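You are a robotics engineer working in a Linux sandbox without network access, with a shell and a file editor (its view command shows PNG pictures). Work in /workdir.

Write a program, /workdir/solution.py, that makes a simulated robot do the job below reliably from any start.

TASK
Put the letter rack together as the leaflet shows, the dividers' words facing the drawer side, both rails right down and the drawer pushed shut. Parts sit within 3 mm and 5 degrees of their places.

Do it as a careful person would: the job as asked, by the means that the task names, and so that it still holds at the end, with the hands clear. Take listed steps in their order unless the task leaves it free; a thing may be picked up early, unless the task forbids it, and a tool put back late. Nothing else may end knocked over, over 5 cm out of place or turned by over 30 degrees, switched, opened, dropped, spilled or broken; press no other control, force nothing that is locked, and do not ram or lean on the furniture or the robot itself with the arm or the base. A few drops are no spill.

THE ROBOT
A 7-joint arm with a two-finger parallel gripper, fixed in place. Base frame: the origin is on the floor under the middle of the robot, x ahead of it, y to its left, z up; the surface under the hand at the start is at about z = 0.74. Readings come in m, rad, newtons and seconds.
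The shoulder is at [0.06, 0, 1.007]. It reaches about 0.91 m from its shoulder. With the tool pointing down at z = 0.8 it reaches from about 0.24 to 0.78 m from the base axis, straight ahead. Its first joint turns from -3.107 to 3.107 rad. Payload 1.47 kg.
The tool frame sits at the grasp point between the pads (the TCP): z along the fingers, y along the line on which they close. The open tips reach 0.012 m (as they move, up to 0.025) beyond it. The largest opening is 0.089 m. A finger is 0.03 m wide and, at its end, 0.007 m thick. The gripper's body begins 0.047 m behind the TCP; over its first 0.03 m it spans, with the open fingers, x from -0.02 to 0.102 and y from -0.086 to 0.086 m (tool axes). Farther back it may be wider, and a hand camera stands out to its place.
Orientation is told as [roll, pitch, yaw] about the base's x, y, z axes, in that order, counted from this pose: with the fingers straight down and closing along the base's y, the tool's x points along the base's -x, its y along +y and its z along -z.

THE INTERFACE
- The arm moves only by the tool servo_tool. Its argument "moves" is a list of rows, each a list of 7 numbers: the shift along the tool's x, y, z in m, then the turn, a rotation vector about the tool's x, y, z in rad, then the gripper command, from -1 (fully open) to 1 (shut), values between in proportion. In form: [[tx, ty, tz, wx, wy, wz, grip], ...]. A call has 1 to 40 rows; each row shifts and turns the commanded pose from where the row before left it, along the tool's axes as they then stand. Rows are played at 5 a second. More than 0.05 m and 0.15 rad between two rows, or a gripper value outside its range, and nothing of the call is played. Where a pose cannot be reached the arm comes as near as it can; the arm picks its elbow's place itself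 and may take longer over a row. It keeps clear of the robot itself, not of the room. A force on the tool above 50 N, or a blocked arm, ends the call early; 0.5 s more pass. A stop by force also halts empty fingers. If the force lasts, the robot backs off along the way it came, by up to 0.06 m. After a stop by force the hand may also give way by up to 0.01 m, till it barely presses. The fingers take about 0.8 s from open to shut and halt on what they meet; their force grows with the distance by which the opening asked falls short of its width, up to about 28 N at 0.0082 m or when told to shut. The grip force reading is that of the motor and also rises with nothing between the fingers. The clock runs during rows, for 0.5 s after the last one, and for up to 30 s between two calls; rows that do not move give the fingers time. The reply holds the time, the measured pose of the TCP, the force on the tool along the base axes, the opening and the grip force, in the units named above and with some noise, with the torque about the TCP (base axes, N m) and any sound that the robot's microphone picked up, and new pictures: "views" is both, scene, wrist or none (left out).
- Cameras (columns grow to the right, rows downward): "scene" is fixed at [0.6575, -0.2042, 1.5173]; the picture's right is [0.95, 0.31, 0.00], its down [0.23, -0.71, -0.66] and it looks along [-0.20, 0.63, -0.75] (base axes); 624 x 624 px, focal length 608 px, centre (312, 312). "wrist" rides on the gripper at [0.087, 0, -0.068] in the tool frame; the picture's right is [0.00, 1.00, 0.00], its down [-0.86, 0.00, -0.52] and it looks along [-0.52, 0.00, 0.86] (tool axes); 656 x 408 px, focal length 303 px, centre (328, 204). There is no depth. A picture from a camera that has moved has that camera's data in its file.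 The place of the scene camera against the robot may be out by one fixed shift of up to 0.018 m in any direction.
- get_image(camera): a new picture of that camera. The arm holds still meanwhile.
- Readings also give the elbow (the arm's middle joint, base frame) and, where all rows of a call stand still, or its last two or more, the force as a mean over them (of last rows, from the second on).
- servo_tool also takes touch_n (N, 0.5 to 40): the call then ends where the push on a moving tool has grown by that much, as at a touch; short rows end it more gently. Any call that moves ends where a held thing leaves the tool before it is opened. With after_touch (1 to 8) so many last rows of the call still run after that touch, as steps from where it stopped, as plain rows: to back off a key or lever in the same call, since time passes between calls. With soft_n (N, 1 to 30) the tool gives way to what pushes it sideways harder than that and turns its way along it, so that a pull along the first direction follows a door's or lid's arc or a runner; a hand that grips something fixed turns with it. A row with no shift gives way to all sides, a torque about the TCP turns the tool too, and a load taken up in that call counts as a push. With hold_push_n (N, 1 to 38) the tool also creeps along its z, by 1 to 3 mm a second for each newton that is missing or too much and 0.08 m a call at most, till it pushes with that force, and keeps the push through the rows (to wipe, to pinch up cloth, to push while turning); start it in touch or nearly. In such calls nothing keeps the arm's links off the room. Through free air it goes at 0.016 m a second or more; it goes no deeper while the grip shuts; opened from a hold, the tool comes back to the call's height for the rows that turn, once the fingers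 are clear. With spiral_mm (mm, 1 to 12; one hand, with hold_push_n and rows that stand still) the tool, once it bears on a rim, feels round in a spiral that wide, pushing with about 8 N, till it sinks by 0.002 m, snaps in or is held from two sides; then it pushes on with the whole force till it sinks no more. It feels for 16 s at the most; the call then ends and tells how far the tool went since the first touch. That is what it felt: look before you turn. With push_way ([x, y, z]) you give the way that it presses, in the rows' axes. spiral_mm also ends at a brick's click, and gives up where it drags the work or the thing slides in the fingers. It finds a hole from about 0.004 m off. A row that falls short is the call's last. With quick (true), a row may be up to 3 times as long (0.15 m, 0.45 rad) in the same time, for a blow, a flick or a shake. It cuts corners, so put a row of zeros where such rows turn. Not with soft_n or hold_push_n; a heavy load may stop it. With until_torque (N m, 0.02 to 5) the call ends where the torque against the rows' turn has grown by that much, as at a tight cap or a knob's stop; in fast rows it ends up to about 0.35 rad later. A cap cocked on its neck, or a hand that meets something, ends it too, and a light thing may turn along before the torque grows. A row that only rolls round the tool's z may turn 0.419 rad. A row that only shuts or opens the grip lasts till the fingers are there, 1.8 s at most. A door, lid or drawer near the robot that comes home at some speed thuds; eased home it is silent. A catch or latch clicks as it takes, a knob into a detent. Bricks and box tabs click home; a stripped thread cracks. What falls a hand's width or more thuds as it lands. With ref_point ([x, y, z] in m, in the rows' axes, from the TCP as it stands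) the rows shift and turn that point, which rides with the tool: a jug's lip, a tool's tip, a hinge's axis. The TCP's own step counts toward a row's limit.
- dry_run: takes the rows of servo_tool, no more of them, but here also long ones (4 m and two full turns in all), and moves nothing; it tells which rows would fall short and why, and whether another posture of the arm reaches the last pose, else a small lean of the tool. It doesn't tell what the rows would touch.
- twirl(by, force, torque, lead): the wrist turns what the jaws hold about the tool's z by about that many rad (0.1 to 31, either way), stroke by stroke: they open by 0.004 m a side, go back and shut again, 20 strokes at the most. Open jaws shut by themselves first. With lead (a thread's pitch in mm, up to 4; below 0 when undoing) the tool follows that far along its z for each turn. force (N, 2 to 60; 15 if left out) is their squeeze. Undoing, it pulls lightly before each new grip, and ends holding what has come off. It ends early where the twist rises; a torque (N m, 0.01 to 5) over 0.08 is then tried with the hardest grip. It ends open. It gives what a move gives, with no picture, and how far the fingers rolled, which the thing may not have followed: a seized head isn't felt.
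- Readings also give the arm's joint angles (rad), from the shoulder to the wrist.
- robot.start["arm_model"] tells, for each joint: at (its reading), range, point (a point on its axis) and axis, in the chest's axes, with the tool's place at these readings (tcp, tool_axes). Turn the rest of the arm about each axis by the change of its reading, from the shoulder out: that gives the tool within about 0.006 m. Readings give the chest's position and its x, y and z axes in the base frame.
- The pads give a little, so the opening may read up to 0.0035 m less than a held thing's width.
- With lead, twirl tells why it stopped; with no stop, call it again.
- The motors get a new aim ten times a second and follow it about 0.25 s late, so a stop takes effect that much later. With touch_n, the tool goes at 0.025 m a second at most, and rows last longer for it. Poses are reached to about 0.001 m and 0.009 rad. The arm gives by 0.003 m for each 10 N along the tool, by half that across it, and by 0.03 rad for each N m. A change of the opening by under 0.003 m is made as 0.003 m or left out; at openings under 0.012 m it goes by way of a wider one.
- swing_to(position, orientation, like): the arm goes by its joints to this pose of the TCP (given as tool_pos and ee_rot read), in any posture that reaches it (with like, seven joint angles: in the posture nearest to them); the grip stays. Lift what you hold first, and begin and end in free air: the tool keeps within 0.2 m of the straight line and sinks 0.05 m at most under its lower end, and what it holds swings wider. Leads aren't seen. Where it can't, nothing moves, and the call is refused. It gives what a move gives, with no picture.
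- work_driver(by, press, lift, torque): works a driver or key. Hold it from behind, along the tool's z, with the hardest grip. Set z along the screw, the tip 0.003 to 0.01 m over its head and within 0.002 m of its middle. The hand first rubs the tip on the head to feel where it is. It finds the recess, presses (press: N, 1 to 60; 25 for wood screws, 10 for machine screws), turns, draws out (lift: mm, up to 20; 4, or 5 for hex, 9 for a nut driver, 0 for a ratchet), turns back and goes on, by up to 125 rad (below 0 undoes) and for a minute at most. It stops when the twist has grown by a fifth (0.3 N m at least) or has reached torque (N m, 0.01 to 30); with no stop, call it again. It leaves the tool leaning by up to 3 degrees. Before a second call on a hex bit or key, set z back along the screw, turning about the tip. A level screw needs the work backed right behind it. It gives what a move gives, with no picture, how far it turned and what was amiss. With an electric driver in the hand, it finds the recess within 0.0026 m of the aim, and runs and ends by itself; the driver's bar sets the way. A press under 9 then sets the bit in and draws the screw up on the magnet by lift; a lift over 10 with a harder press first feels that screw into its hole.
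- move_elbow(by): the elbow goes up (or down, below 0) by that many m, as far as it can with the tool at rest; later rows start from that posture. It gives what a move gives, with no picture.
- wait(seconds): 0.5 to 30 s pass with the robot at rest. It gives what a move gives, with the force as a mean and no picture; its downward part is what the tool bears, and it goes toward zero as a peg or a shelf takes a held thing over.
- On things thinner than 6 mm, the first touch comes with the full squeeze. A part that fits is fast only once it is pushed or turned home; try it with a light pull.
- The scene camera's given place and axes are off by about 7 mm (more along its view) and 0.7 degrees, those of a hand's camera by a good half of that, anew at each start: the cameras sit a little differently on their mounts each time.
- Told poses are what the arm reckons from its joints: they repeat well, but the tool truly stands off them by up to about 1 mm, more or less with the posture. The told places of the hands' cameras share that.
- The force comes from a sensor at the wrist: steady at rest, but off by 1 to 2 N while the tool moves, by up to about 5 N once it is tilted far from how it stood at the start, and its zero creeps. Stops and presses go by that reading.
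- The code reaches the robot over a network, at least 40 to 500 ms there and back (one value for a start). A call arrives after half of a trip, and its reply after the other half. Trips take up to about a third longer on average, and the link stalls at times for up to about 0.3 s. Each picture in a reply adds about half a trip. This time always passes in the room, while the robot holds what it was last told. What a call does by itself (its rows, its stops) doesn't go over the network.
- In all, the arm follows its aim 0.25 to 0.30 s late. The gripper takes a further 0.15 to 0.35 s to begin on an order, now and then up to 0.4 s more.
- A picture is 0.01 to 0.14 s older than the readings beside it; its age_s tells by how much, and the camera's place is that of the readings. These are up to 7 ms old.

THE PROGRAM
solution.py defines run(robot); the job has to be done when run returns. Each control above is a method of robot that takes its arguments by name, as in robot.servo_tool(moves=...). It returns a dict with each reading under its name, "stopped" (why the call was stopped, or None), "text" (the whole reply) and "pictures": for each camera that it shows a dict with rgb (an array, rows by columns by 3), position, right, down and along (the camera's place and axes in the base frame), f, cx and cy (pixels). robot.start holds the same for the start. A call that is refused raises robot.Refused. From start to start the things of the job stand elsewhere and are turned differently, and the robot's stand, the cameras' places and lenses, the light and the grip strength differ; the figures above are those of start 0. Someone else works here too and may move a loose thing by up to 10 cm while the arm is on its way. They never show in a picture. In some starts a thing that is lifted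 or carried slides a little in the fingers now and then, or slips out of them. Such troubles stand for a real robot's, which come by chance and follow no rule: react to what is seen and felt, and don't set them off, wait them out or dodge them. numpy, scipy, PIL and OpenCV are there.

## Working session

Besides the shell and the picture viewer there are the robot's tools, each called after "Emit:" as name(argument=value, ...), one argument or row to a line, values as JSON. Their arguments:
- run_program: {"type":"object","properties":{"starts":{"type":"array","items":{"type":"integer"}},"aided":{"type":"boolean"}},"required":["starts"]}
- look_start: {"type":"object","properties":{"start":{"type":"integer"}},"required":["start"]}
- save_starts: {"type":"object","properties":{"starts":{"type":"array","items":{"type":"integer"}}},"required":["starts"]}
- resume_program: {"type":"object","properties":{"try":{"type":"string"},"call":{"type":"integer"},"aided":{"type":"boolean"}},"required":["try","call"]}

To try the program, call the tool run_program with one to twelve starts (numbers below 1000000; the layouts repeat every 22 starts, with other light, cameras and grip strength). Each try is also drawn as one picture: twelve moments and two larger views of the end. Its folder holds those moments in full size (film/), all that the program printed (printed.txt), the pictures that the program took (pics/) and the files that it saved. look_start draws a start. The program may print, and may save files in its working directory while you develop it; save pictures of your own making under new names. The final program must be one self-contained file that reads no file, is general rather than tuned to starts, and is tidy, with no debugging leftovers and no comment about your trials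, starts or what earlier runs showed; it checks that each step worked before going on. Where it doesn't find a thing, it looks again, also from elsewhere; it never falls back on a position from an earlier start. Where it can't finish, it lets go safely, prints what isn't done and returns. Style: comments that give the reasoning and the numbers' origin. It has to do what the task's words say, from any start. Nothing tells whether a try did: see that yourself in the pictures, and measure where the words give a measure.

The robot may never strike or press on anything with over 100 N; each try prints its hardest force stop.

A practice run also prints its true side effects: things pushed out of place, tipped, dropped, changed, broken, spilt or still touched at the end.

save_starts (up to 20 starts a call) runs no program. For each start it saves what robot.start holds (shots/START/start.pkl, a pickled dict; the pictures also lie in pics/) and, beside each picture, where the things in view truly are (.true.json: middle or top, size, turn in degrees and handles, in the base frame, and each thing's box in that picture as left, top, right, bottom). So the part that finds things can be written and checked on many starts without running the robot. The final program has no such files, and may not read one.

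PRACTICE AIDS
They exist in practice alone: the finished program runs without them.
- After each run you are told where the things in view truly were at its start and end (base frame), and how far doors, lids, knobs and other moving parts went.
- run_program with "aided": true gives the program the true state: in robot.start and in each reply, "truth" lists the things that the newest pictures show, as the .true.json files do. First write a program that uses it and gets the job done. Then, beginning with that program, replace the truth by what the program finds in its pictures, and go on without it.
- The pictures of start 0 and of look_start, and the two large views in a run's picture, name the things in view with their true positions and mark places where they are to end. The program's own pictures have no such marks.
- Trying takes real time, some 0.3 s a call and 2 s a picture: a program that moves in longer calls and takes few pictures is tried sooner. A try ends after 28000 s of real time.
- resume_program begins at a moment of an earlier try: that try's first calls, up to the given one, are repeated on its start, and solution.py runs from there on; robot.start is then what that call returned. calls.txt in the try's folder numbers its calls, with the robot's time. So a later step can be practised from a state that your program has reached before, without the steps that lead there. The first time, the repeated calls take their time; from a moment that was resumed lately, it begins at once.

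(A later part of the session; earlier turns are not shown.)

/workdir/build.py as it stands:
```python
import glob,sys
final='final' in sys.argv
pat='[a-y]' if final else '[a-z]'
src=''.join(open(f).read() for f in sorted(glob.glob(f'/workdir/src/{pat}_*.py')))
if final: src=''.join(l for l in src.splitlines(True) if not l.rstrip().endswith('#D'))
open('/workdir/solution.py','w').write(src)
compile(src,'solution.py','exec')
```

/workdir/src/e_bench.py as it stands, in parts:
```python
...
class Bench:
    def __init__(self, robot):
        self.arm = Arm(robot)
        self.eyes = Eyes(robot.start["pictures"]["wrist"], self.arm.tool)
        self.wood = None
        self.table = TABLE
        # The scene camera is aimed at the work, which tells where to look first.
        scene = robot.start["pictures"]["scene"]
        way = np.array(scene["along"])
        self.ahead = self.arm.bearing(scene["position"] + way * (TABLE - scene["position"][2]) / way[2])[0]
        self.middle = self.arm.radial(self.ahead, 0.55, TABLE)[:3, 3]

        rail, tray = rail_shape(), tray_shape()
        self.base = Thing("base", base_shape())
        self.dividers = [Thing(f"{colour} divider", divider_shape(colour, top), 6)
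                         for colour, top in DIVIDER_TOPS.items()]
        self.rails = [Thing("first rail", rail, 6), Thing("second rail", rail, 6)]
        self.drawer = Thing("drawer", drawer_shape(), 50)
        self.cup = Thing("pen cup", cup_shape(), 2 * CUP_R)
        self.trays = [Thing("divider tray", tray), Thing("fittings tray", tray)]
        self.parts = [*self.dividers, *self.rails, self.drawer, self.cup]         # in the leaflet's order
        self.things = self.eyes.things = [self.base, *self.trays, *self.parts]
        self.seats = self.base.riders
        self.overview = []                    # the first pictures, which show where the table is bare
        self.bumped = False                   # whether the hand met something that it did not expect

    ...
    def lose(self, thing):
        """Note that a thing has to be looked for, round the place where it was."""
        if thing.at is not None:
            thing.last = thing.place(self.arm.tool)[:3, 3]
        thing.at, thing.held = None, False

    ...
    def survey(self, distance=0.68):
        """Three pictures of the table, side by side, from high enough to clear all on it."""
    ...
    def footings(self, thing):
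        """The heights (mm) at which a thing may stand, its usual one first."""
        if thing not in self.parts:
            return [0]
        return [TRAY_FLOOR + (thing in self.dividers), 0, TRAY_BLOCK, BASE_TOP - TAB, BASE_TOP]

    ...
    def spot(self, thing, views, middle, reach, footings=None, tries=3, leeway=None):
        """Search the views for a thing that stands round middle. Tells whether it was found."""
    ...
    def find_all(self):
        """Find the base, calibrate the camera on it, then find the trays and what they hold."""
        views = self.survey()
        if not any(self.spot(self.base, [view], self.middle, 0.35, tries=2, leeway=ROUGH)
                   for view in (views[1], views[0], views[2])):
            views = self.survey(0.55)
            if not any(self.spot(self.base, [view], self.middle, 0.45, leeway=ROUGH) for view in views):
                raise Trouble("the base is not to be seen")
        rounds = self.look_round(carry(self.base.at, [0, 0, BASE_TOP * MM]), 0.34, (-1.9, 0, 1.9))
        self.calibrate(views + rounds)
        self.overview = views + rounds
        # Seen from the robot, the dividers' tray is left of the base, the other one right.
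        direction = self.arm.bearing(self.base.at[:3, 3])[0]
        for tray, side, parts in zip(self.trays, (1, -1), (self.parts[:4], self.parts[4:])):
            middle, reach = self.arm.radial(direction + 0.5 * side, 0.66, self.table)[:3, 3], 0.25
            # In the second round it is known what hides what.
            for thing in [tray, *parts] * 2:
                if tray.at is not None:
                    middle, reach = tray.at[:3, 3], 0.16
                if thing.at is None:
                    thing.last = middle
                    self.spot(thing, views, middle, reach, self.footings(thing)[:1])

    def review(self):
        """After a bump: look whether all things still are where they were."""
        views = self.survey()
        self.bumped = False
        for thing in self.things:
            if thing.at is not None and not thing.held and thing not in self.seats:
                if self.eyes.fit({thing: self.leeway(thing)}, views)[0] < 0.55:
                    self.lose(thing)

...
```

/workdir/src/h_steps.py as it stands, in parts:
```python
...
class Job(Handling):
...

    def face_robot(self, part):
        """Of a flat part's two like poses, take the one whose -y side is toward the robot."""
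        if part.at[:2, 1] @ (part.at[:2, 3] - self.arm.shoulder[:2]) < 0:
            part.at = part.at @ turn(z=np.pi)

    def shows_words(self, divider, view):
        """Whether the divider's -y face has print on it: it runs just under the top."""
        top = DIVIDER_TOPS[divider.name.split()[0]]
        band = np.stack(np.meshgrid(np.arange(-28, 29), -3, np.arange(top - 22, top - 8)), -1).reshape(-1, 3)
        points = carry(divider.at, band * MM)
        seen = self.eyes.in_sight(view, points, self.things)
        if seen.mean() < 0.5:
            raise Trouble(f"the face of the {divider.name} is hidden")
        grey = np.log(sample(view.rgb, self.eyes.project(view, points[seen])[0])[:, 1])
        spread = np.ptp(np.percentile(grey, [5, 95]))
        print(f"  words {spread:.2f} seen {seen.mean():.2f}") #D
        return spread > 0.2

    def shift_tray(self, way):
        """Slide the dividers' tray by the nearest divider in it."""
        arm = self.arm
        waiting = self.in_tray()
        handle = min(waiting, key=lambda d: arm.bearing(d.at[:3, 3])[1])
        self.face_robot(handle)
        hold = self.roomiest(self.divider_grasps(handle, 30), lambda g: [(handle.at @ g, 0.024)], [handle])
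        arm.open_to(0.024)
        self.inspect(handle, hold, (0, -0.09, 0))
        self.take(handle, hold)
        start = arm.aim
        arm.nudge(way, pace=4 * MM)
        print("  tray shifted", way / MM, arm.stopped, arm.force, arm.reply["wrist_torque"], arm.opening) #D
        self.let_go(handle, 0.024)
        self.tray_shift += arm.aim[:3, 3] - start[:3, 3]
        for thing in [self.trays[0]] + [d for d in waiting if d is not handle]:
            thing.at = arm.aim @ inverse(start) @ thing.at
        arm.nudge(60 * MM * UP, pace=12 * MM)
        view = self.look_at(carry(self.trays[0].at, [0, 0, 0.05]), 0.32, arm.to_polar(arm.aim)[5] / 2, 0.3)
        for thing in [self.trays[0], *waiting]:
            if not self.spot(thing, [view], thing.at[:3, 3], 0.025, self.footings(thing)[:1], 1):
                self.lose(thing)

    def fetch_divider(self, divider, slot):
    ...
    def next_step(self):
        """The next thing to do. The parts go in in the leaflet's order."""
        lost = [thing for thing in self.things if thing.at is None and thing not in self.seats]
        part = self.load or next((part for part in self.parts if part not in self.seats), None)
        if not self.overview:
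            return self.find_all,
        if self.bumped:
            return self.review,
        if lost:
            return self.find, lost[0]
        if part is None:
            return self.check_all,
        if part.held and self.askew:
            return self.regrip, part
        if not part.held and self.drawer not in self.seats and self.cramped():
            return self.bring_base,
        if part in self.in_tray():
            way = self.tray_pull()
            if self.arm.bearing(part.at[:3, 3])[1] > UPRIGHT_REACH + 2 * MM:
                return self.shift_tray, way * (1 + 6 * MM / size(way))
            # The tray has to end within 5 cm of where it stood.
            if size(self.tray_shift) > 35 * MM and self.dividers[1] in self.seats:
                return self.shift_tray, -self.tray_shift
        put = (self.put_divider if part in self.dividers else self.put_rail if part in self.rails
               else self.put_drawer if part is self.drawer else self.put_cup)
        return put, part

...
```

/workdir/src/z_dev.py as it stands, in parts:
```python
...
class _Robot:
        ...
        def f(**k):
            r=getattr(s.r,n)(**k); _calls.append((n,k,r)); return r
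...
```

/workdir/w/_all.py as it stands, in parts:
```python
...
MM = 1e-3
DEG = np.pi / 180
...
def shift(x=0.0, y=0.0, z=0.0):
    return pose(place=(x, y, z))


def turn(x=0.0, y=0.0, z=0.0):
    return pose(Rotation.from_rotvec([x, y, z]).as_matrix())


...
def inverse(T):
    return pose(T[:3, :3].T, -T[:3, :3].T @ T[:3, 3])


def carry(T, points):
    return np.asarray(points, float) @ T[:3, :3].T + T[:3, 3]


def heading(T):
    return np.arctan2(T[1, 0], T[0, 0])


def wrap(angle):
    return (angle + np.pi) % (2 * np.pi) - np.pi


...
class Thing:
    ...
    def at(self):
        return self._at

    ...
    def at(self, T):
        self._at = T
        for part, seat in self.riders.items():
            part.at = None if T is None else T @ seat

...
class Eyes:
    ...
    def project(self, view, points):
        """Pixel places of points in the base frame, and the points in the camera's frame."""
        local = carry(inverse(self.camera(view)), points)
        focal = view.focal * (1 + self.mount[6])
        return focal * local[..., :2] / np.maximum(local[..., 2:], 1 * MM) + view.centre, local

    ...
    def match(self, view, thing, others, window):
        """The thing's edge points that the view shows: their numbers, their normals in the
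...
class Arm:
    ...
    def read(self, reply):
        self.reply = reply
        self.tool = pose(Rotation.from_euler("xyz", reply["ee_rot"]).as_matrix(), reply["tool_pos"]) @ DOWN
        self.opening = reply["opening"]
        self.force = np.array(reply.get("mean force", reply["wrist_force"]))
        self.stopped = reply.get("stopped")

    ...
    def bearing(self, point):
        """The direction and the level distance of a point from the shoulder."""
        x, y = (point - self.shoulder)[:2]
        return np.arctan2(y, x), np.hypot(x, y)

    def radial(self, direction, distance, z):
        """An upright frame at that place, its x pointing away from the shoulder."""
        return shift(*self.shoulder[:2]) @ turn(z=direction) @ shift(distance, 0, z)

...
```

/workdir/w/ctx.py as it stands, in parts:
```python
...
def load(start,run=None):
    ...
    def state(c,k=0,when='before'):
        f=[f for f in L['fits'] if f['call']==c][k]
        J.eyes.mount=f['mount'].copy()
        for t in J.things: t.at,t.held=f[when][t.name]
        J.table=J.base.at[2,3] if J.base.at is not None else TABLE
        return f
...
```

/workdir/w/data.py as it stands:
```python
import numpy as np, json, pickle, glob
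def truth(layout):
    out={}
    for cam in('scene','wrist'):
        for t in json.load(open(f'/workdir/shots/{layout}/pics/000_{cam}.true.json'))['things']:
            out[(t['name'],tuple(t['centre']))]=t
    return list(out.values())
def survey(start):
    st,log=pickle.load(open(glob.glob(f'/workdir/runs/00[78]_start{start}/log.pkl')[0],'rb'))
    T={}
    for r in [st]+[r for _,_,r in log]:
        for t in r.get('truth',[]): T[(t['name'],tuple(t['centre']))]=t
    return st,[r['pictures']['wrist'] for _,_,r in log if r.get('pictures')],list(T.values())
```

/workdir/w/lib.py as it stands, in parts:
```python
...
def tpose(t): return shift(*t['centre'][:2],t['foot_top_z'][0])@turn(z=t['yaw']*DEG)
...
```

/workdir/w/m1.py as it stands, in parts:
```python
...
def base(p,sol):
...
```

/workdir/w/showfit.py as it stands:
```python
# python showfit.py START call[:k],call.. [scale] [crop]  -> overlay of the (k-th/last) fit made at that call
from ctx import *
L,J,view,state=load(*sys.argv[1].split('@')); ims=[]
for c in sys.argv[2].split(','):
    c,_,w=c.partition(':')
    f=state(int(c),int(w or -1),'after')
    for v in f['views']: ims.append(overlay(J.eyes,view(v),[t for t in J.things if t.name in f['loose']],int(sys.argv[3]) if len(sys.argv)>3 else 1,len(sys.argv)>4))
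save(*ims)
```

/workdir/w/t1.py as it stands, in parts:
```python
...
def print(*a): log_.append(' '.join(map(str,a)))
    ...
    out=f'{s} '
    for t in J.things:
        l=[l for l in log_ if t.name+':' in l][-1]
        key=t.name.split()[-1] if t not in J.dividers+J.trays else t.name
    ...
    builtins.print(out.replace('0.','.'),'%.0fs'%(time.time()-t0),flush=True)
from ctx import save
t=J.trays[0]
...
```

View /workdir/w/o.png

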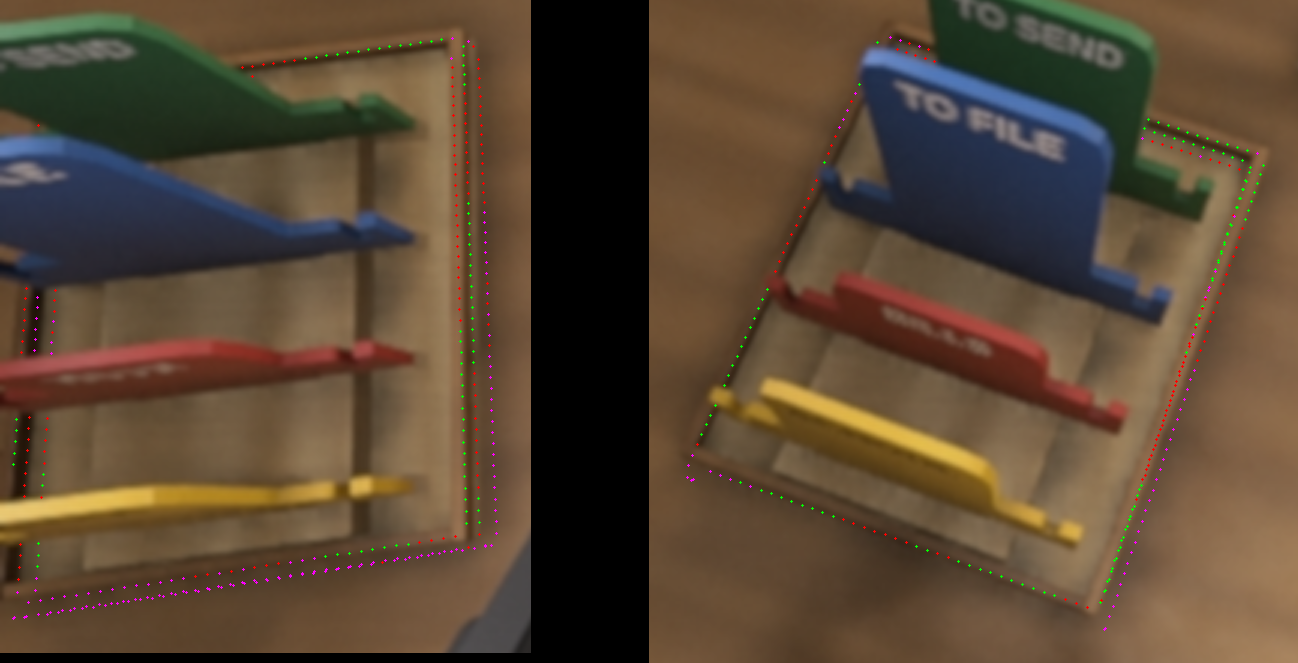

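```bash
cd /workdir/w && python - <<'E'
from lib import *
import data
np.set_printoptions(linewidth=200,suppress=True,precision=1)
for s in range(22,44,3):
    T=data.survey(s)[2]; tr=tpose([t for t in T if t['name']=='divider tray'][0])
    print(s,[(t['name'][:2],carry(inverse(tr),tpose(t)[:3,3])/MM,round(wrap(heading(tpose(t))-heading(tr))/DEG)) for t in T if t['name'].endswith('divider')])
E
cd /workdir; python - <<'E'
p='/workdir/src/e_bench.py'; s=open(p).read()
a=s.index("        # Seen from the robot, the dividers' tray"); b=s.index("    def review(self):")
s=s[:a]+'''        # Seen from the robot, the dividers are left of the base, the other parts right.
        direction = self.arm.bearing(self.base.at[:3, 3])[0]
        left, right = (self.arm.radial(direction + side, 0.66, self.table)[:3, 3] for side in (0.5, -0.5))
        tray = self.trays[1]
        # In the second round it is known what hides what.
        for thing in [tray, *self.parts] * 2:
            if thing.at is None:
                inside = thing not in self.dividers and tray.at is not None
                thing.last = left if thing in self.dividers else tray.at[:3, 3] if inside else right
                self.spot(thing, views, thing.last, 0.16 if inside else 0.25, self.footings(thing)[:1])

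    def face_robot(self, part):
        """Of a flat part's two like poses, take the one whose -y side is toward the robot."""
        if part.at[:2, 1] @ (part.at[:2, 3] - self.arm.shoulder[:2]) < 0:
            part.at = part.at @ turn(z=np.pi)

    def place_tray(self):
        """The dividers' tray hardly shows against the table, but it lies under their row,
        with its middle 12 mm behind theirs."""
        first = self.dividers[0]
        self.face_robot(first)
        middle = np.mean([divider.at[:2, 3] for divider in self.dividers], 0)
        self.trays[0].at = shift(*middle, self.table) @ turn(z=heading(first.at)) @ shift(y=12 * MM)

'''+s[b:]
s=s.replace("if thing.at is not None and not thing.held and thing not in self.seats:","if thing.at is not None and not thing.held and thing not in (*self.seats, self.trays[0]):")
s=s.replace("self.things = self.eyes.things = [self.base, *self.trays, *self.parts]","self.things = self.eyes.things = [self.base, *self.parts, *self.trays]")
open(p,'w').write(s)
p='/workdir/src/h_steps.py'; s=open(p).read()
a=s.index("    def face_robot"); b=s.index("    def shows_words")
s=s[:a]+s[b:]
s=s.replace('''        for thing in [self.trays[0], *waiting]:
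            if not self.spot(thing, [view], thing.at[:3, 3], 0.025, self.footings(thing)[:1], 1):
                self.lose(thing)
''','''        for divider in waiting:
            if not self.spot(divider, [view], divider.at[:3, 3], 0.025, self.footings(divider)[:1], 1):
                self.lose(divider)
''')
s=s.replace('''            return self.find, lost[0]
''','''            return (self.place_tray,) if lost[0] is self.trays[0] else (self.find, lost[0])
''')
open(p,'w').write(s)
p='/workdir/w/t1.py'; s=open(p).read()
s=s[:s.index('from ctx')].replace("for t in J.things:\n","for t in J.things[:-2]+J.things[-1:]:\n")
open(p,'w').write(s)
E
cd w; (python t1.py $(seq 22 32) > a.txt &  python t1.py $(seq 33 43) > b.txt; wait); cat a.txt b.txt | grep -c . ; grep NONE a.txt b.txt; cd ..; python build.py
```

```text
22 [('re', array([ -0.8, -39.7,   7. ]), 0), ('ye', array([ -0.7, -94.9,   7. ]), 0), ('gr', array([-0.1, 70.1,  7. ]), 0), ('bl', array([-0.1, 14.9,  7. ]), 0)]
25 [('re', array([  0.3, -40.2,   7. ]), 0), ('ye', array([  1.2, -94.8,   7. ]), 0), ('gr', array([-1. , 70.2,  7. ]), 0), ('bl', array([-0.1, 15.7,  7. ]), 0)]
28 [('re', array([  0.7, -40.8,   7. ]), 0), ('ye', array([  0.6, -95. ,   7. ]), 0), ('gr', array([-0.3, 69.5,  7. ]), 0), ('bl', array([ 0.4, 14.8,  7. ]), 0)]
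31 [('re', array([  0.2, -40.1,   7. ]), 0), ('ye', array([  0.4, -94.3,   7. ]), 0), ('gr', array([ 0.9, 70.1,  7. ]), 0), ('bl', array([ 0., 15.,  7.]), 0)]
34 [('re', array([  0.6, -39.8,   7. ]), 0), ('ye', array([  0.3, -95.4,   7. ]), 0), ('gr', array([-0. , 69.8,  7. ]), 0), ('bl', array([ 0.3, 15. ,  7. ]), 0)]
37 [('re', array([ -0.1, -39.7,   7. ]), 0), ('ye', array([  0.2, -94.3,   7. ]), 0), ('gr', array([-1.4, 70.1,  7. ]), 0), ('bl', array([-0.3, 14.9,  7. ]), 0)]
40 [('re', array([  0.1, -40.5,   7. ]), 0), ('ye', array([ -0. , -95.4,   7. ]), 0), ('gr', array([-0.3, 70.2,  7. ]), 0), ('bl', array([-0.4, 15.3,  7. ]), 0)]
43 [('re', array([  0.7, -39.6,   7. ]), 0), ('ye', array([  0.7, -94.8,   7. ]), 0), ('gr', array([-0.1, 70.1,  7. ]), 0), ('bl', array([ 0.6, 15.6,  7. ]), 0)]
22
b.txt:37  |ba 5 .75/.94 |bl 5 .39/.76 |green divider NONE  [.3 .1] .42 |ye 7 .38/.66 |re 4 .48/.78 |fi 5 .62/.91 |se 4 .61/.83 |dr 4 .55/.93 |pe 5 .56/.80 |fi 4 .54/.75 14s
b.txt:38  |ba 4 .61/.89 |bl 5 .5/.83 |green divider NONE  [.22 .11 .08] .34 |ye 5 .61/.83 |re 4 .55/.78 |fi 5 .66/.84 |se 5 .6/.86 |dr 4 .54/.85 |pe 6 .71/.90 |fi 5 .5/.73 13s
```

Emit:
run_program(
  starts=[26,27,34],
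)

```text
start 26: the program ran to its end; ended at 568 s after 216 calls; force stops 0; side effects: none; picture: runs/013_start26/film.png
truly, at the start (base frame, m): letter rack base middle [0.486, 0.375, 0.761], turned -48.0 degrees; red divider middle [0.31, 0.559, 0.784], turned -46.0 degrees; yellow divider middle [0.27, 0.522, 0.794], turned -46.0 degrees; green divider middle [0.39, 0.635, 0.804], turned -46.0 degrees; blue divider middle [0.35, 0.597, 0.814], turned -46.0 degrees; notched rail middle [0.673, 0.254, 0.766], turned 37.0 degrees; notched rail middle [0.702, 0.214, 0.766], turned 37.0 degrees; pen cup middle [0.815, 0.204, 0.783], turned -53.0 degrees; stamp drawer middle [0.716, 0.13, 0.759], turned -53.0 degrees; divider tray middle [0.339, 0.587, 0.749], turned -46.0 degrees
truly, at the end (base frame, m): letter rack base middle [0.486, 0.375, 0.761], turned -48.0 degrees; red divider middle [0.429, 0.37, 0.807], turned -48.0 degrees; yellow divider middle [0.451, 0.39, 0.817], turned -48.0 degrees; green divider middle [0.474, 0.411, 0.827], turned -48.0 degrees; blue divider middle [0.496, 0.431, 0.837], turned -48.0 degrees; notched rail middle [0.415, 0.453, 0.802], turned 42.0 degrees; notched rail middle [0.51, 0.349, 0.802], turned 42.0 degrees; pen cup middle [0.559, 0.325, 0.812], turned 55.0 degrees; stamp drawer middle [0.518, 0.288, 0.761], turned -48.0 degrees; fittings tray middle [0.726, 0.207, 0.749], turned -54.0 degrees; leaflet middle [0.735, 0.594, 0.873], turned -39.0 degrees; divider tray middle [0.333, 0.574, 0.749], turned -46.0 degrees

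start 27: the program ran to its end; ended at 898 s after 319 calls; force stops 0; side effects: none; picture: runs/013_start27/film.png
truly, at the start (base frame, m): letter rack base middle [0.473, 0.474, 0.761], turned -73.0 degrees; red divider middle [0.248, 0.636, 0.784], turned -41.0 degrees; yellow divider middle [0.212, 0.595, 0.794], turned -41.0 degrees; green divider middle [0.321, 0.719, 0.804], turned -41.0 degrees; blue divider middle [0.285, 0.677, 0.814], turned -41.0 degrees; notched rail middle [0.652, 0.337, 0.766], turned 32.0 degrees; notched rail middle [0.679, 0.295, 0.766], turned 32.0 degrees; pen cup middle [0.791, 0.277, 0.783], turned -58.0 degrees; stamp drawer middle [0.686, 0.211, 0.759], turned -58.0 degrees; divider tray middle [0.275, 0.666, 0.749], turned -41.0 degrees
truly, at the end (base frame, m): letter rack base middle [0.447, 0.393, 0.761], turned -88.0 degrees; red divider middle [0.401, 0.426, 0.807], turned -88.0 degrees; yellow divider middle [0.43, 0.428, 0.817], turned -88.0 degrees; green divider middle [0.46, 0.429, 0.827], turned -88.0 degrees; blue divider middle [0.49, 0.43, 0.837], turned -88.0 degrees; notched rail middle [0.443, 0.498, 0.802], turned 3.0 degrees; notched rail middle [0.448, 0.358, 0.802], turned 3.0 degrees; pen cup middle [0.471, 0.308, 0.812], turned 4.0 degrees; stamp drawer middle [0.417, 0.307, 0.761], turned -88.0 degrees; divider tray middle [0.277, 0.668, 0.749], turned -41.0 degrees

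start 34: the program ran to its end; ended at 979 s after 330 calls; force stops 0; side effects: none; picture: runs/013_start34/film.png
truly, at the start (base frame, m): letter rack base middle [0.537, 0.468, 0.761], turned 99.0 degrees; red divider middle [0.255, 0.621, 0.784], turned -52.0 degrees; yellow divider middle [0.211, 0.587, 0.794], turned -52.0 degrees; green divider middle [0.341, 0.689, 0.804], turned -52.0 degrees; blue divider middle [0.298, 0.655, 0.814], turned -52.0 degrees; notched rail middle [0.654, 0.294, 0.766], turned 31.0 degrees; notched rail middle [0.68, 0.252, 0.766], turned 31.0 degrees; pen cup middle [0.791, 0.232, 0.783], turned -59.0 degrees; stamp drawer middle [0.685, 0.167, 0.759], turned -59.0 degrees; fittings tray middle [0.703, 0.242, 0.749], turned -59.0 degrees
truly, at the end (base frame, m): letter rack base middle [0.396, 0.278, 0.761], turned -168.0 degrees; red divider middle [0.421, 0.33, 0.807], turned -168.0 degrees; yellow divider middle [0.428, 0.3, 0.817], turned -168.0 degrees; green divider middle [0.434, 0.271, 0.827], turned -168.0 degrees; blue divider middle [0.44, 0.241, 0.837], turned -168.0 degrees; notched rail middle [0.499, 0.3, 0.802], turned -78.0 degrees; notched rail middle [0.362, 0.271, 0.802], turned 102.0 degrees; pen cup middle [0.792, 0.232, 0.783], turned -59.0 degrees; fittings tray middle [0.704, 0.242, 0.749], turned -59.0 degrees
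```

```bash
cd /workdir && for s in 26 27 34; do echo "== $s"; grep 'STEP\|TROUBLE\|LOSE\|Not done\|CHECK\|found\|regrip\|set down\|Error\|pulled\|real' runs/013_start$s/dev.txt | cut -c1-170; done
```

```text
== 26
  0 STEP find_all t 0.0
 12 STEP place_tray t 32.4
 12 STEP put_divider blue divider t 32.4
 24 TROUBLE the blue divider has slid in the fingers
 26 STEP regrip blue divider t 80.6
 29   set down [-0.27   0.139  1.696 -0.161 -0.052  0.177] [-0.34  0.61  0.93]
 32   regrip [np.float64(0.8467966573816156)] [ 0.346  0.409 -0.109 -0.057 -0.059  0.491]
 35 STEP put_divider blue divider t 97.2
 47   CHECK blue divider 0.69 [ 0.25  -0.442  0.177 -0.225 -0.442 -0.218]
 47 STEP shift_tray [-0.008 -0.016  0.   ] t 122.0
 59 STEP put_divider green divider t 146.3
 81   CHECK green divider 0.87 [ 0.854  0.474 -0.046  0.275 -0.055  0.077]
 81 STEP put_divider yellow divider t 202.2
 99   CHECK yellow divider 0.78 [ 0.145  0.192 -0.196  0.219  0.326  0.134]
 99 STEP put_divider red divider t 253.0
118   CHECK red divider 0.91 [-0.079 -0.089 -0.102 -0.127  0.036 -0.016]
118 STEP put_rail first rail t 304.4
146   CHECK first rail 0.95 [ 0.242  0.739  0.026  0.441  0.017 -0.304]
146 STEP put_rail second rail t 382.6
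170   CHECK second rail 0.84 [ 0.282 -0.111 -0.03   0.109  0.01  -0.207]
170 STEP put_drawer drawer t 439.6
192   CHECK drawer 0.76 [-0.025 -0.597 -0.047 -0.108  0.038 -0.293]
192 STEP put_cup pen cup t 506.3
211   CHECK pen cup 0.93 [ 0.407 -0.635  0.721  0.142  0.154  0.007]
211 STEP check_all t 554.0
216   CHECK blue divider 0.84 [-0.066 -0.136 -0.191 -0.092  0.219 -0.182]
216   CHECK green divider 0.85 [ 0.592  0.076 -0.47   0.111 -0.135 -0.153]
216   CHECK yellow divider 0.90 [ 0.172 -0.025 -0.201  0.076  0.074 -0.088]
216   CHECK red divider 0.89 [-0.013 -0.101 -0.461  0.009  0.066 -0.123]
216   CHECK first rail 0.92 [ 0.098  0.379  0.251  0.024 -0.141 -0.044]
216   CHECK second rail 0.84 [-0.024 -0.155 -0.234  0.116  0.164 -0.092]
216   CHECK drawer 0.86 [-0.554 -0.266  0.185 -0.013 -0.106 -0.123]
216   CHECK pen cup 0.82 [ 0.135 -0.496  0.867  0.007  0.143  0.123]
216 real 547 cpu 47 sim 568
== 27
  0 STEP find_all t 0.0
 12 STEP place_tray t 36.7
 12 STEP bring_base t 36.7
 17   pulled 0.0 stopped in row 12: the force on the tool changed by as much as was asked; the commanded pose now lies on the row's line, as far along as the tool got [-0
 20 STEP bring_base t 67.2
 25   pulled 0.0 stopped in row 19: the force on the tool changed by as much as was asked; the commanded pose now lies on the row's line, as far along as the tool got [-1
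 28 STEP shift_tray [-0.023 -0.062  0.   ] t 86.7
 40   LOSE blue divider  [262.427 615.65    7.966]
 40   LOSE yellow divider  [191.387 536.283   7.294]
 40 STEP find blue divider t 118.1
 45   found blue divider [ 1.457  5.391 -0.627] 7.338734945598446
 45 STEP find yellow divider t 131.4
 50   found yellow divider [ 0.019  0.129 -0.063] 7.231041726493914
 50 STEP put_divider blue divider t 146.4
 68   CHECK blue divider 0.74 [ 1.049 -0.114  0.397  0.018 -0.503 -0.294]
 68 STEP put_divider green divider t 199.8
 86   CHECK green divider 0.92 [ 0.042  0.172  0.057  0.102 -0.092  0.077]
 86 STEP shift_tray [ 0.023  0.062 -0.   ] t 251.0
 98   LOSE yellow divider  [214.361 598.911   7.118]
 98 STEP find yellow divider t 278.9
103   found yellow divider [ 0.423 -1.557  0.287] 7.4055996794465395
103 STEP put_divider yellow divider t 291.8
121   CHECK yellow divider 0.90 [-0.253 -0.108  0.738 -0.063  0.036  0.375]
121 STEP put_divider red divider t 346.9
139   CHECK red divider 0.91 [ 0.592 -0.019  0.081 -0.002 -0.     0.184]
139 STEP put_rail first rail t 396.3
163   CHECK first rail 0.78 [ 0.169  0.233 -0.272 -0.348 -0.1   -0.06 ]
163 STEP put_rail second rail t 471.2
187   CHECK second rail 0.76 [ 0.187 -0.146 -0.128  0.098  0.212  0.204]
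187 STEP put_drawer drawer t 532.1
214 TROUBLE the drawer does not go in
216 STEP regrip drawer t 603.0
219   set down [-0.519 -0.143 18.313 -0.102 -0.012 -0.25 ] [ 0.39 -0.14 -3.47]
222   regrip [np.float64(0.42996742671009774)] [ 0.356 -2.378  0.015 -0.006  0.    -0.286]
225 STEP put_drawer drawer t 618.5
227 TROUBLE the drawer has slid in the fingers
229 STEP regrip drawer t 627.0
232   set down [ 0.432 -0.198  0.847 -0.176 -0.002  0.093] [ 0.05 -0.11 -0.26]
235   regrip [np.float64(0.6923076923076923)] [-0.295  0.105  0.027  0.012  0.    -0.149]
238 STEP put_drawer drawer t 644.4
254   CHECK drawer 0.76 [-0.269 -0.67   0.139 -0.004 -0.008 -0.111]
254 STEP put_cup pen cup t 683.8
272   CHECK pen cup 0.89 [-0.203 -0.196  0.665  0.069  0.038 -0.026]
272 STEP check_all t 735.0
277   CHECK blue divider 0.88 [-0.153 -0.114 -0.058  0.038  0.032 -0.025]
277   CHECK green divider 0.87 [ 0.193 -0.16  -0.118 -0.055 -0.219 -0.154]
277   CHECK yellow divider 0.90 [ 0.107 -0.229  0.135 -0.129 -0.037 -0.136]
277   CHECK red divider 0.89 [ 0.232  0.032  0.063 -0.067 -0.084 -0.234]
277   CHECK first rail 0.81 [0.191 0.54  0.001 0.482 0.104 0.045]
277   CHECK second rail 0.90 [ 0.106 -0.126  0.054 -0.028  0.056  0.182]
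277   CHECK drawer 0.34 [ 0.363 -0.36   0.04  -0.019 -0.009  0.388]
277   LOSE drawer  [416.622 305.696   7.783]
277 TROUBLE the drawer is not in its place
280 STEP find drawer t 760.8
291 TROUBLE the drawer is not to be seen
294 STEP find drawer t 811.3
305 TROUBLE the drawer is not to be seen
308 STEP find drawer t 865.3
319 TROUBLE the drawer is not to be seen
319 Not done: the drawer is not to be seen
319 real 859 cpu 123 sim 898
== 34
  0 STEP find_all t 0.0
 12 STEP place_tray t 39.2
 12 STEP bring_base t 39.2
 17   pulled 0.0 stopped in row 16: the force on the tool changed by as much as was asked; the commanded pose now lies on the row's line, as far along as the tool got [-0
 20 STEP bring_base t 70.9
 25   pulled 0.0 stopped in row 8: the force on the tool changed by as much as was asked; the commanded pose now lies on the row's line, as far along as the tool got [-0.
 28 STEP bring_base t 89.1
 33   pulled 0.0 stopped in row 12: the force on the tool changed by as much as was asked; the commanded pose now lies on the row's line, as far along as the tool got [ 0
 36 STEP bring_base t 108.0
 41   pulled 0.0 stopped in row 17: the force on the tool changed by as much as was asked; the commanded pose now lies on the row's line, as far along as the tool got [ 0
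 44 STEP bring_base t 128.2
 49   pulled 0.0 stopped in row 8: the force on the tool changed by as much as was asked; the commanded pose now lies on the row's line, as far along as the tool got [ 0.
 52 STEP bring_base t 146.4
 57   pulled 0.0 stopped in row 9: the force on the tool changed by as much as was asked; the commanded pose now lies on the row's line, as far along as the tool got [-0.
 60 STEP bring_base t 164.9
 65   pulled 0.0 stopped in row 10: the force on the tool changed by as much as was asked; the commanded pose now lies on the row's line, as far along as the tool got [-1
 68 STEP bring_base t 183.4
 73   pulled 0.0 stopped in row 37: the force on the tool changed by as much as was asked; the commanded pose now lies on the row's line, as far along as the tool got [-0
 76 STEP put_divider blue divider t 208.2
 88 TROUBLE the blue divider has slid in the fingers
 90 STEP regrip blue divider t 258.5
 93   set down [ 0.01   1.645  3.51   0.49  -0.269  0.052] [-0.09 -0.02  1.12]
 96   regrip [np.float64(0.21428571428571427)] [-0.4   -2.337 -0.006 -1.941  0.     0.294]
 99 STEP put_divider blue divider t 278.6
101 TROUBLE the blue divider has slid in the fingers
103 STEP regrip blue divider t 290.6
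106   set down [-0.442  0.019  0.79   0.134 -0.042  0.002] [-0.32 -0.12  1.16]
109   regrip [np.float64(0.9027149321266968)] [ 0.259  0.352  0.017 -0.157  0.013  0.325]
112 STEP put_divider blue divider t 311.4
123   CHECK blue divider 0.84 [ 0.437 -0.027  0.436 -0.129 -0.576  0.648]
123 STEP shift_tray [-0.018 -0.043  0.   ] t 339.1
135 STEP put_divider green divider t 369.9
154   CHECK green divider 0.90 [-0.135  0.294  0.617  0.209  0.234 -0.219]
154 STEP shift_tray [ 0.018  0.043 -0.   ] t 428.1
166 STEP put_divider yellow divider t 458.7
188   CHECK yellow divider 0.85 [ 0.165 -0.722  0.453 -0.286 -0.153  0.052]
188 STEP put_divider red divider t 522.0
209   CHECK red divider 0.91 [0.33  0.041 0.003 0.323 0.068 0.473]
209 STEP put_rail first rail t 582.0
236   CHECK first rail 0.71 [ 0.336 -0.265 -0.502 -0.19  -0.012 -0.339]
236 STEP put_rail second rail t 647.1
259   CHECK second rail 0.83 [-0.336  0.279  0.144 -0.262  0.051 -0.009]
259 STEP put_drawer drawer t 729.1
288   CHECK drawer 0.38 [-0.177  1.076 -0.338  0.075 -0.052  0.197]
288   LOSE drawer  [305.465 292.554   7.22 ]
288 TROUBLE the drawer is not in its place
291 STEP find drawer t 830.8
302 TROUBLE the drawer is not to be seen
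305 STEP find drawer t 888.5
316 TROUBLE the drawer is not to be seen
319 STEP find drawer t 944.5
330 TROUBLE the drawer is not to be seen
330 Not done: the drawer is not to be seen
330 real 895 cpu 111 sim 978
```

View /workdir/runs/013_start26/film.png

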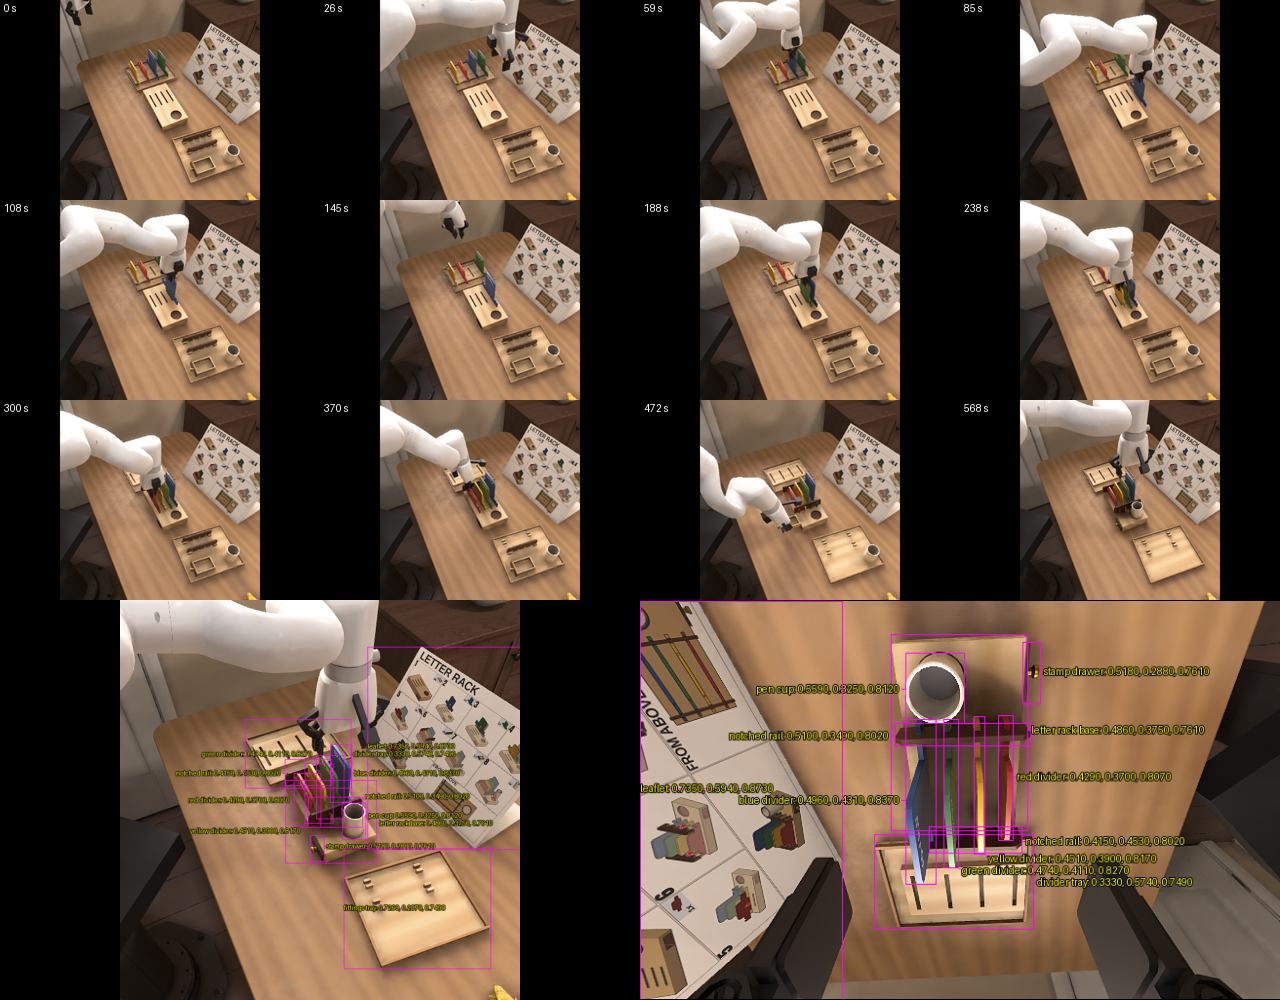

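```bash
cd /workdir && awk '$1>=187 && $1<=254' runs/013_start27/dev.txt | cut -c1-150 | sed 's/the force on the tool changed.*//'; echo; awk '$1>=84 && $1<=123' runs/013_start34/dev.txt | cut -c1-150| sed 's/the force on the tool changed.*//'; grep -h scan runs/013*/dev.txt | awk '{print $4}' | sort -n | tr '\n' ' '
```

```text
187   CHECK second rail 0.76 [ 0.187 -0.146 -0.128  0.098  0.212  0.204]
187 STEP put_drawer drawer t 532.1
187   room 4.2 [ 0.084 -0.339  0.243] [-0.239 -0.26  -0.752]
192   inspect drawer 0.88 [-0.278 -0.271  0.311 -0.008 -0.01  -0.062]
194   took drawer: opening 50.0 [-0.12 -0.14  0.02]
197   sight [0.61 0.66] part [ 0.435  0.189 -0.037 -0.058  0.249  0.074] base [ 0.105 -0.027 -0.19   0.058  0.001 -0.08 ]
197   scan 26.69 +0.00 [ 0.5   0.   -0.75]
199   sight [0.68 0.71] part [-0.004  0.049  0.055 -0.029  0.116  0.066] base [-0.475 -0.173 -0.579  0.063  0.015  0.083]
199   scan 26.43 +0.00 [0. 0. 0.]
206     left 5.3 push 2.4 slide [0. 0. 0.] [-2.38 -1.02  1.98]
207     left 5.3 push 0.1 slide (0, 0, 1.5) [-0.1   0.17 -0.15]
208     left 4.3 push 0.0 slide (0, 0, 1.5) [-0.05  0.23 -0.19]
209     left 3.3 push 0.2 slide (0, 0, 1.5) [-0.18  0.29  0.  ]
210     left 2.3 push 0.3 slide (0, 0, 1.5) [-0.31 -0.33  0.09]
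211     left 1.3 push 0.3 slide (0, 0, 1.5) [-0.24 -0.5   0.21]
212     left 0.3 push 0.5 slide (0, 0, 1.5) [-0.45 -0.4   0.2 ]
213     left 0.0 push 0.1 slide (0, 0, 1.5) [-0.14 -0.23  0.26]
213   entered [-0.681 -0.396  1.181  0.042 -0.097 -0.106] [-0.14 -0.23  0.26]
214   in [ -0.572 -28.301   1.067   0.042   0.011  -0.067] stopped in row 3: 
214 TROUBLE the drawer does not go in
216 STEP regrip drawer t 603.0
219   set down [-0.519 -0.143 18.313 -0.102 -0.012 -0.25 ] [ 0.39 -0.14 -3.47]
222   regrip [np.float64(0.42996742671009774)] [ 0.356 -2.378  0.015 -0.006  0.    -0.286]
224   took drawer: opening 50.0 [-0.28  0.12  0.17]
225 STEP put_drawer drawer t 618.5
227   sight [0.43 0.75] part [ 0.501 -0.129  0.132 -0.004  0.269  0.079] base [ 0.231  0.389  0.238  0.07  -0.078  0.139]
227   scan 19.62 +6.72 [-4.5  -2.    0.75]
227 TROUBLE the drawer has slid in the fingers
229 STEP regrip drawer t 627.0
232   set down [ 0.432 -0.198  0.847 -0.176 -0.002  0.093] [ 0.05 -0.11 -0.26]
235   regrip [np.float64(0.6923076923076923)] [-0.295  0.105  0.027  0.012  0.    -0.149]
237   took drawer: opening 50.0 [-0.27 -0.02  0.07]
238 STEP put_drawer drawer t 644.4
240   sight [0.63 0.8 ] part [ 0.451  0.123 -0.044 -0.013  0.164 -0.062] base [ 0.317  0.063  0.278  0.017 -0.011  0.064]
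240   scan 26.29 +0.00 [ 0.5   0.   -0.75]
242   sight [0.69 0.69] part [-0.011  0.052 -0.008  0.003  0.151 -0.004] base [-0.054 -0.238 -0.249 -0.018 -0.003 -0.133]
242   scan 26.02 +0.00 [ 0.    0.   -0.75]
246   entered [0.091 0.576 0.616 0.306 0.217 0.118] [ 0.01 -0.09  0.39]
247   in [0.235 1.402 1.279 0.306 0.217 0.118] None [-0.09  0.71  0.19]
249   room 5.0
252   shut [-0.3   -0.357  0.76   0.133 -0.213  0.183] stopped in row 28: 
254   CHECK drawer 0.76 [-0.269 -0.67   0.139 -0.004 -0.008 -0.111]
254 STEP put_cup pen cup t 683.8
254   room 5.0 [ 0.    -0.349  0.   ] [ 0.049 -0.353  0.15 ]

 86   sight [0.82 0.98] part [-0.048  0.452 -0.042 -0.032 -0.034 -0.105] base [ 0.319 -0.057  0.341 -0.018  0.018  0.103]
 86   scan 38.07 +0.85 [-0.5  5.   0. ]
 88   sight [0.67 0.97] part [-0.011 -0.11  -0.029  0.119 -0.016 -0.126] base [ 0.089  0.046  0.087 -0.005  0.068 -0.002]
 88   scan 37.95 +0.98 [ 1.    2.   -0.75]
 88 TROUBLE the blue divider has slid in the fingers
 90 STEP regrip blue divider t 258.5
 93   set down [ 0.01   1.645  3.51   0.49  -0.269  0.052] [-0.09 -0.02  1.12]
 96   regrip [np.float64(0.21428571428571427)] [-0.4   -2.337 -0.006 -1.941  0.     0.294]
 98   took blue divider: opening 6.0 [0.01 0.03 0.28]
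 99 STEP put_divider blue divider t 278.6
101   sight [0.75 0.96] part [-0.067  0.131 -0.015  0.019 -0.046 -0.372] base [-0.252  0.036  0.218 -0.007 -0.012 -0.048]
101   scan 39.02 +1.29 [-0.5  6.   0. ]
101 TROUBLE the blue divider has slid in the fingers
103 STEP regrip blue divider t 290.6
106   set down [-0.442  0.019  0.79   0.134 -0.042  0.002] [-0.32 -0.12  1.16]
109   regrip [np.float64(0.9027149321266968)] [ 0.259  0.352  0.017 -0.157  0.013  0.325]
111   took blue divider: opening 6.0 [-0.1   0.04  0.09]
112 STEP put_divider blue divider t 311.4
114   sight [0.89 0.95] part [-0.015  0.165 -0.029 -0.121 -0.018 -0.3  ] base [-0.357 -0.245 -0.06   0.001 -0.002  0.069]
114   scan 41.76 +0.49 [ 0.5 -2.   0. ]
116   sight [0.84 0.94] part [-0.043 -0.319 -0.016 -0.035 -0.    -0.22 ] base [ 0.233  0.243  0.196 -0.001  0.03  -0.111]
116   scan 41.36 +0.29 [ 0.5 -2.   0. ]
120   in [ 0.513  0.069 -0.973 -0.044 -0.215  0.016] None [-2.02 -0.73  5.94]
123   CHECK blue divider 0.84 [ 0.437 -0.027  0.436 -0.129 -0.576  0.648]
123 STEP shift_tray [-0.018 -0.043  0.   ] t 339.1
123   room 5.0
+-0.01 +-0.02 +-0.02 +0.00 +0.00 +0.00 +0.00 +0.00 +0.00 +0.00 +0.00 +0.00 +0.00 +0.00 +0.00 +0.00 +0.00 +0.00 +0.00 +0.00 +0.00 +0.00 +0.00 +0.00 +0.00 +0.00 +0.00 +0.00 +0.00 +0.00 +0.00 +0.00 +0.00 +0.00 +0.03 +0.05 +0.08 +0.09 +0.09 +0.09 +0.16 +0.16 +0.18 +0.24 +0.29 +0.46 +0.49 +0.58 +0.74 +0.85 +0.98 +1.04 +1.29 +6.72 
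```

```bash
cd /workdir/w && python - <<'E'
p='ctx.py'; s=open(p).read()
s=s.replace("        for t in J.things: t.at,t.held=f[when][t.name]","        J.seats.clear()\n        for t in J.things: t.at,t.held=f[when][t.name]\n        J.seats.update({t:f['seats'][t.name] for t in J.things if t.name in f.get('seats',{})})")
open(p,'w').write(s)
E
python showfit.py 34 88,96,101,288 1
```

```text
(no output)
```

View /workdir/w/o.png

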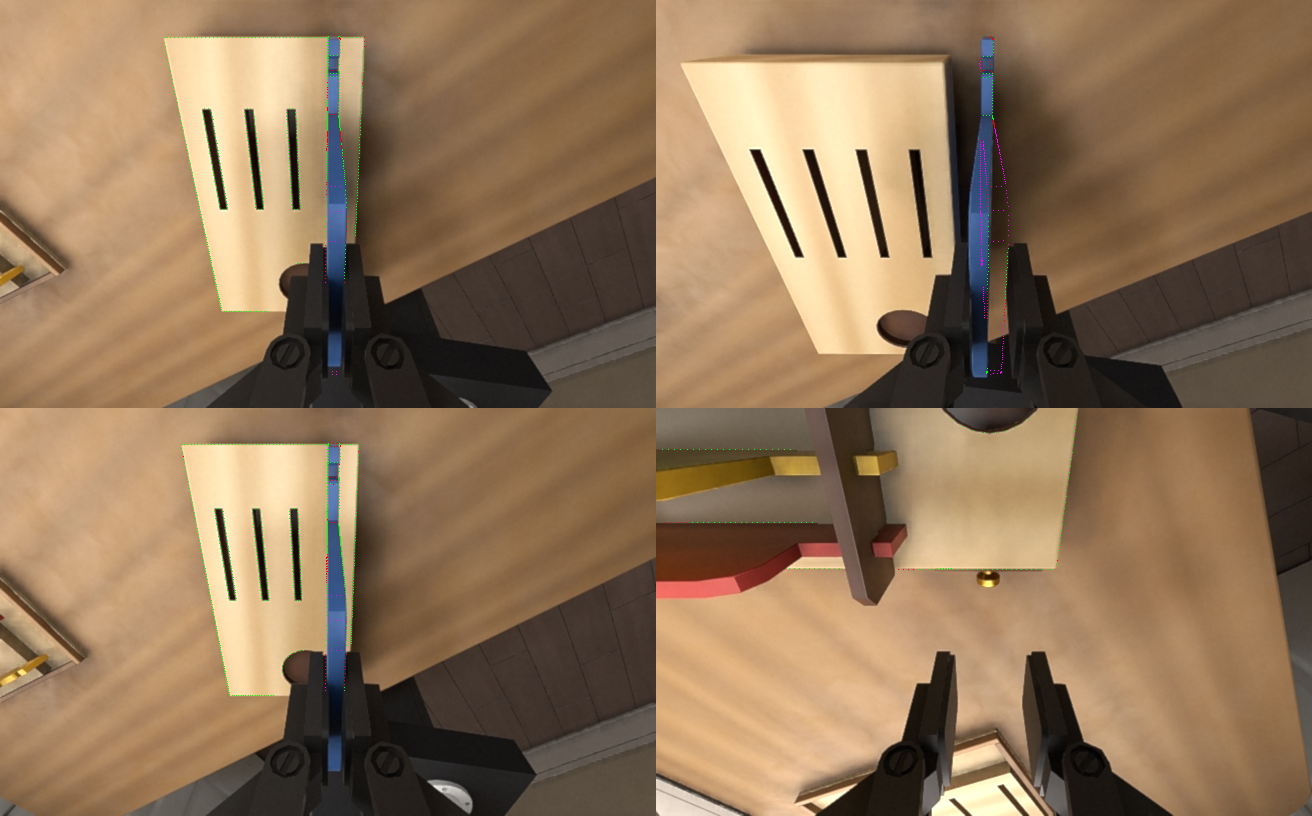

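```bash
cd /workdir/w && cat > t14.py <<'E'
from ctx import *
# residuals (mm) of the mouth's edges and of the base's front edges
for s in (26,27,34):
    L,J,view,state=load(s)
    sh=J.base.shape; n=sh.numbers.max()
    rows=[]
    for f in L['fits']:
        if 'base' not in f['loose'] or f['q'][list(f['loose']).index('base')]<.6 or f['call']<12 or 'drawer' in f['seats']: continue
        k=[g for g in L['fits'] if g['call']==f['call']].index(f) if False else [id(g) for g in L['fits'] if g['call']==f['call']].index(id(f))
        state(f['call'],k,'after')
        for c in f['views']:
            v=view(c); idx,nr,miss,con=J.eyes.match(v,J.base,J.things,3)
            out=[]
            for e,ax in ((n-3,2),(n-1,2),(n-2,0),(n,0),(0,2),(4,2)):
                m=(sh.numbers[idx]==e)&(con>.06)
                if m.sum()<4: out.append(np.nan); continue
                P=sh.points[idx[m]]; d=np.eye(3)[ax]*MM
                rate=((J.eyes.project(v,carry(J.base.at,P+d))[0]-J.eyes.project(v,carry(J.base.at,P))[0])*nr[m]).sum(1)
                out.append(np.median(miss[m]/rate) if np.abs(rate).mean()>.35 else np.nan)
            if np.isfinite(out[:2]).any(): print(s,c,'floor ceil right left foot top',np.round(out,2))
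E
python t14.py | sort -u | head -40; python - <<'E'
import json,glob
for t in json.load(open('/workdir/shots/4/pics/000_scene.true.json'))['things']:
    if 'drawer' in t['name'] or 'cup' in t['name']: print(t)
E
```

```text
27 6 floor ceil right left foot top [ 3.34  2.82   nan -0.34  1.99  1.27]
34 246 floor ceil right left foot top [  nan -0.27 -0.21 -0.26  4.86 -1.06]
34 248 floor ceil right left foot top [ 0.29  0.59 -0.16 -0.26  4.39 -1.52]
34 259 floor ceil right left foot top [  nan  0.07 -0.3  -0.15   nan -1.08]
{'name': 'pen cup', 'centre': [0.815, 0.204, 0.783], 'size': [0.048, 0.048, 0.075], 'yaw': -53.0, 'tilt': 0, 'foot_top_z': [0.746, 0.821], 'box': [511, 451, 559, 511]}
{'name': 'stamp drawer', 'centre': [0.716, 0.13, 0.759], 'size': [0.058, 0.098, 0.026], 'yaw': -53.0, 'tilt': 0, 'foot_top_z': [0.746, 0.772], 'box': [410, 489, 489, 552]}
```

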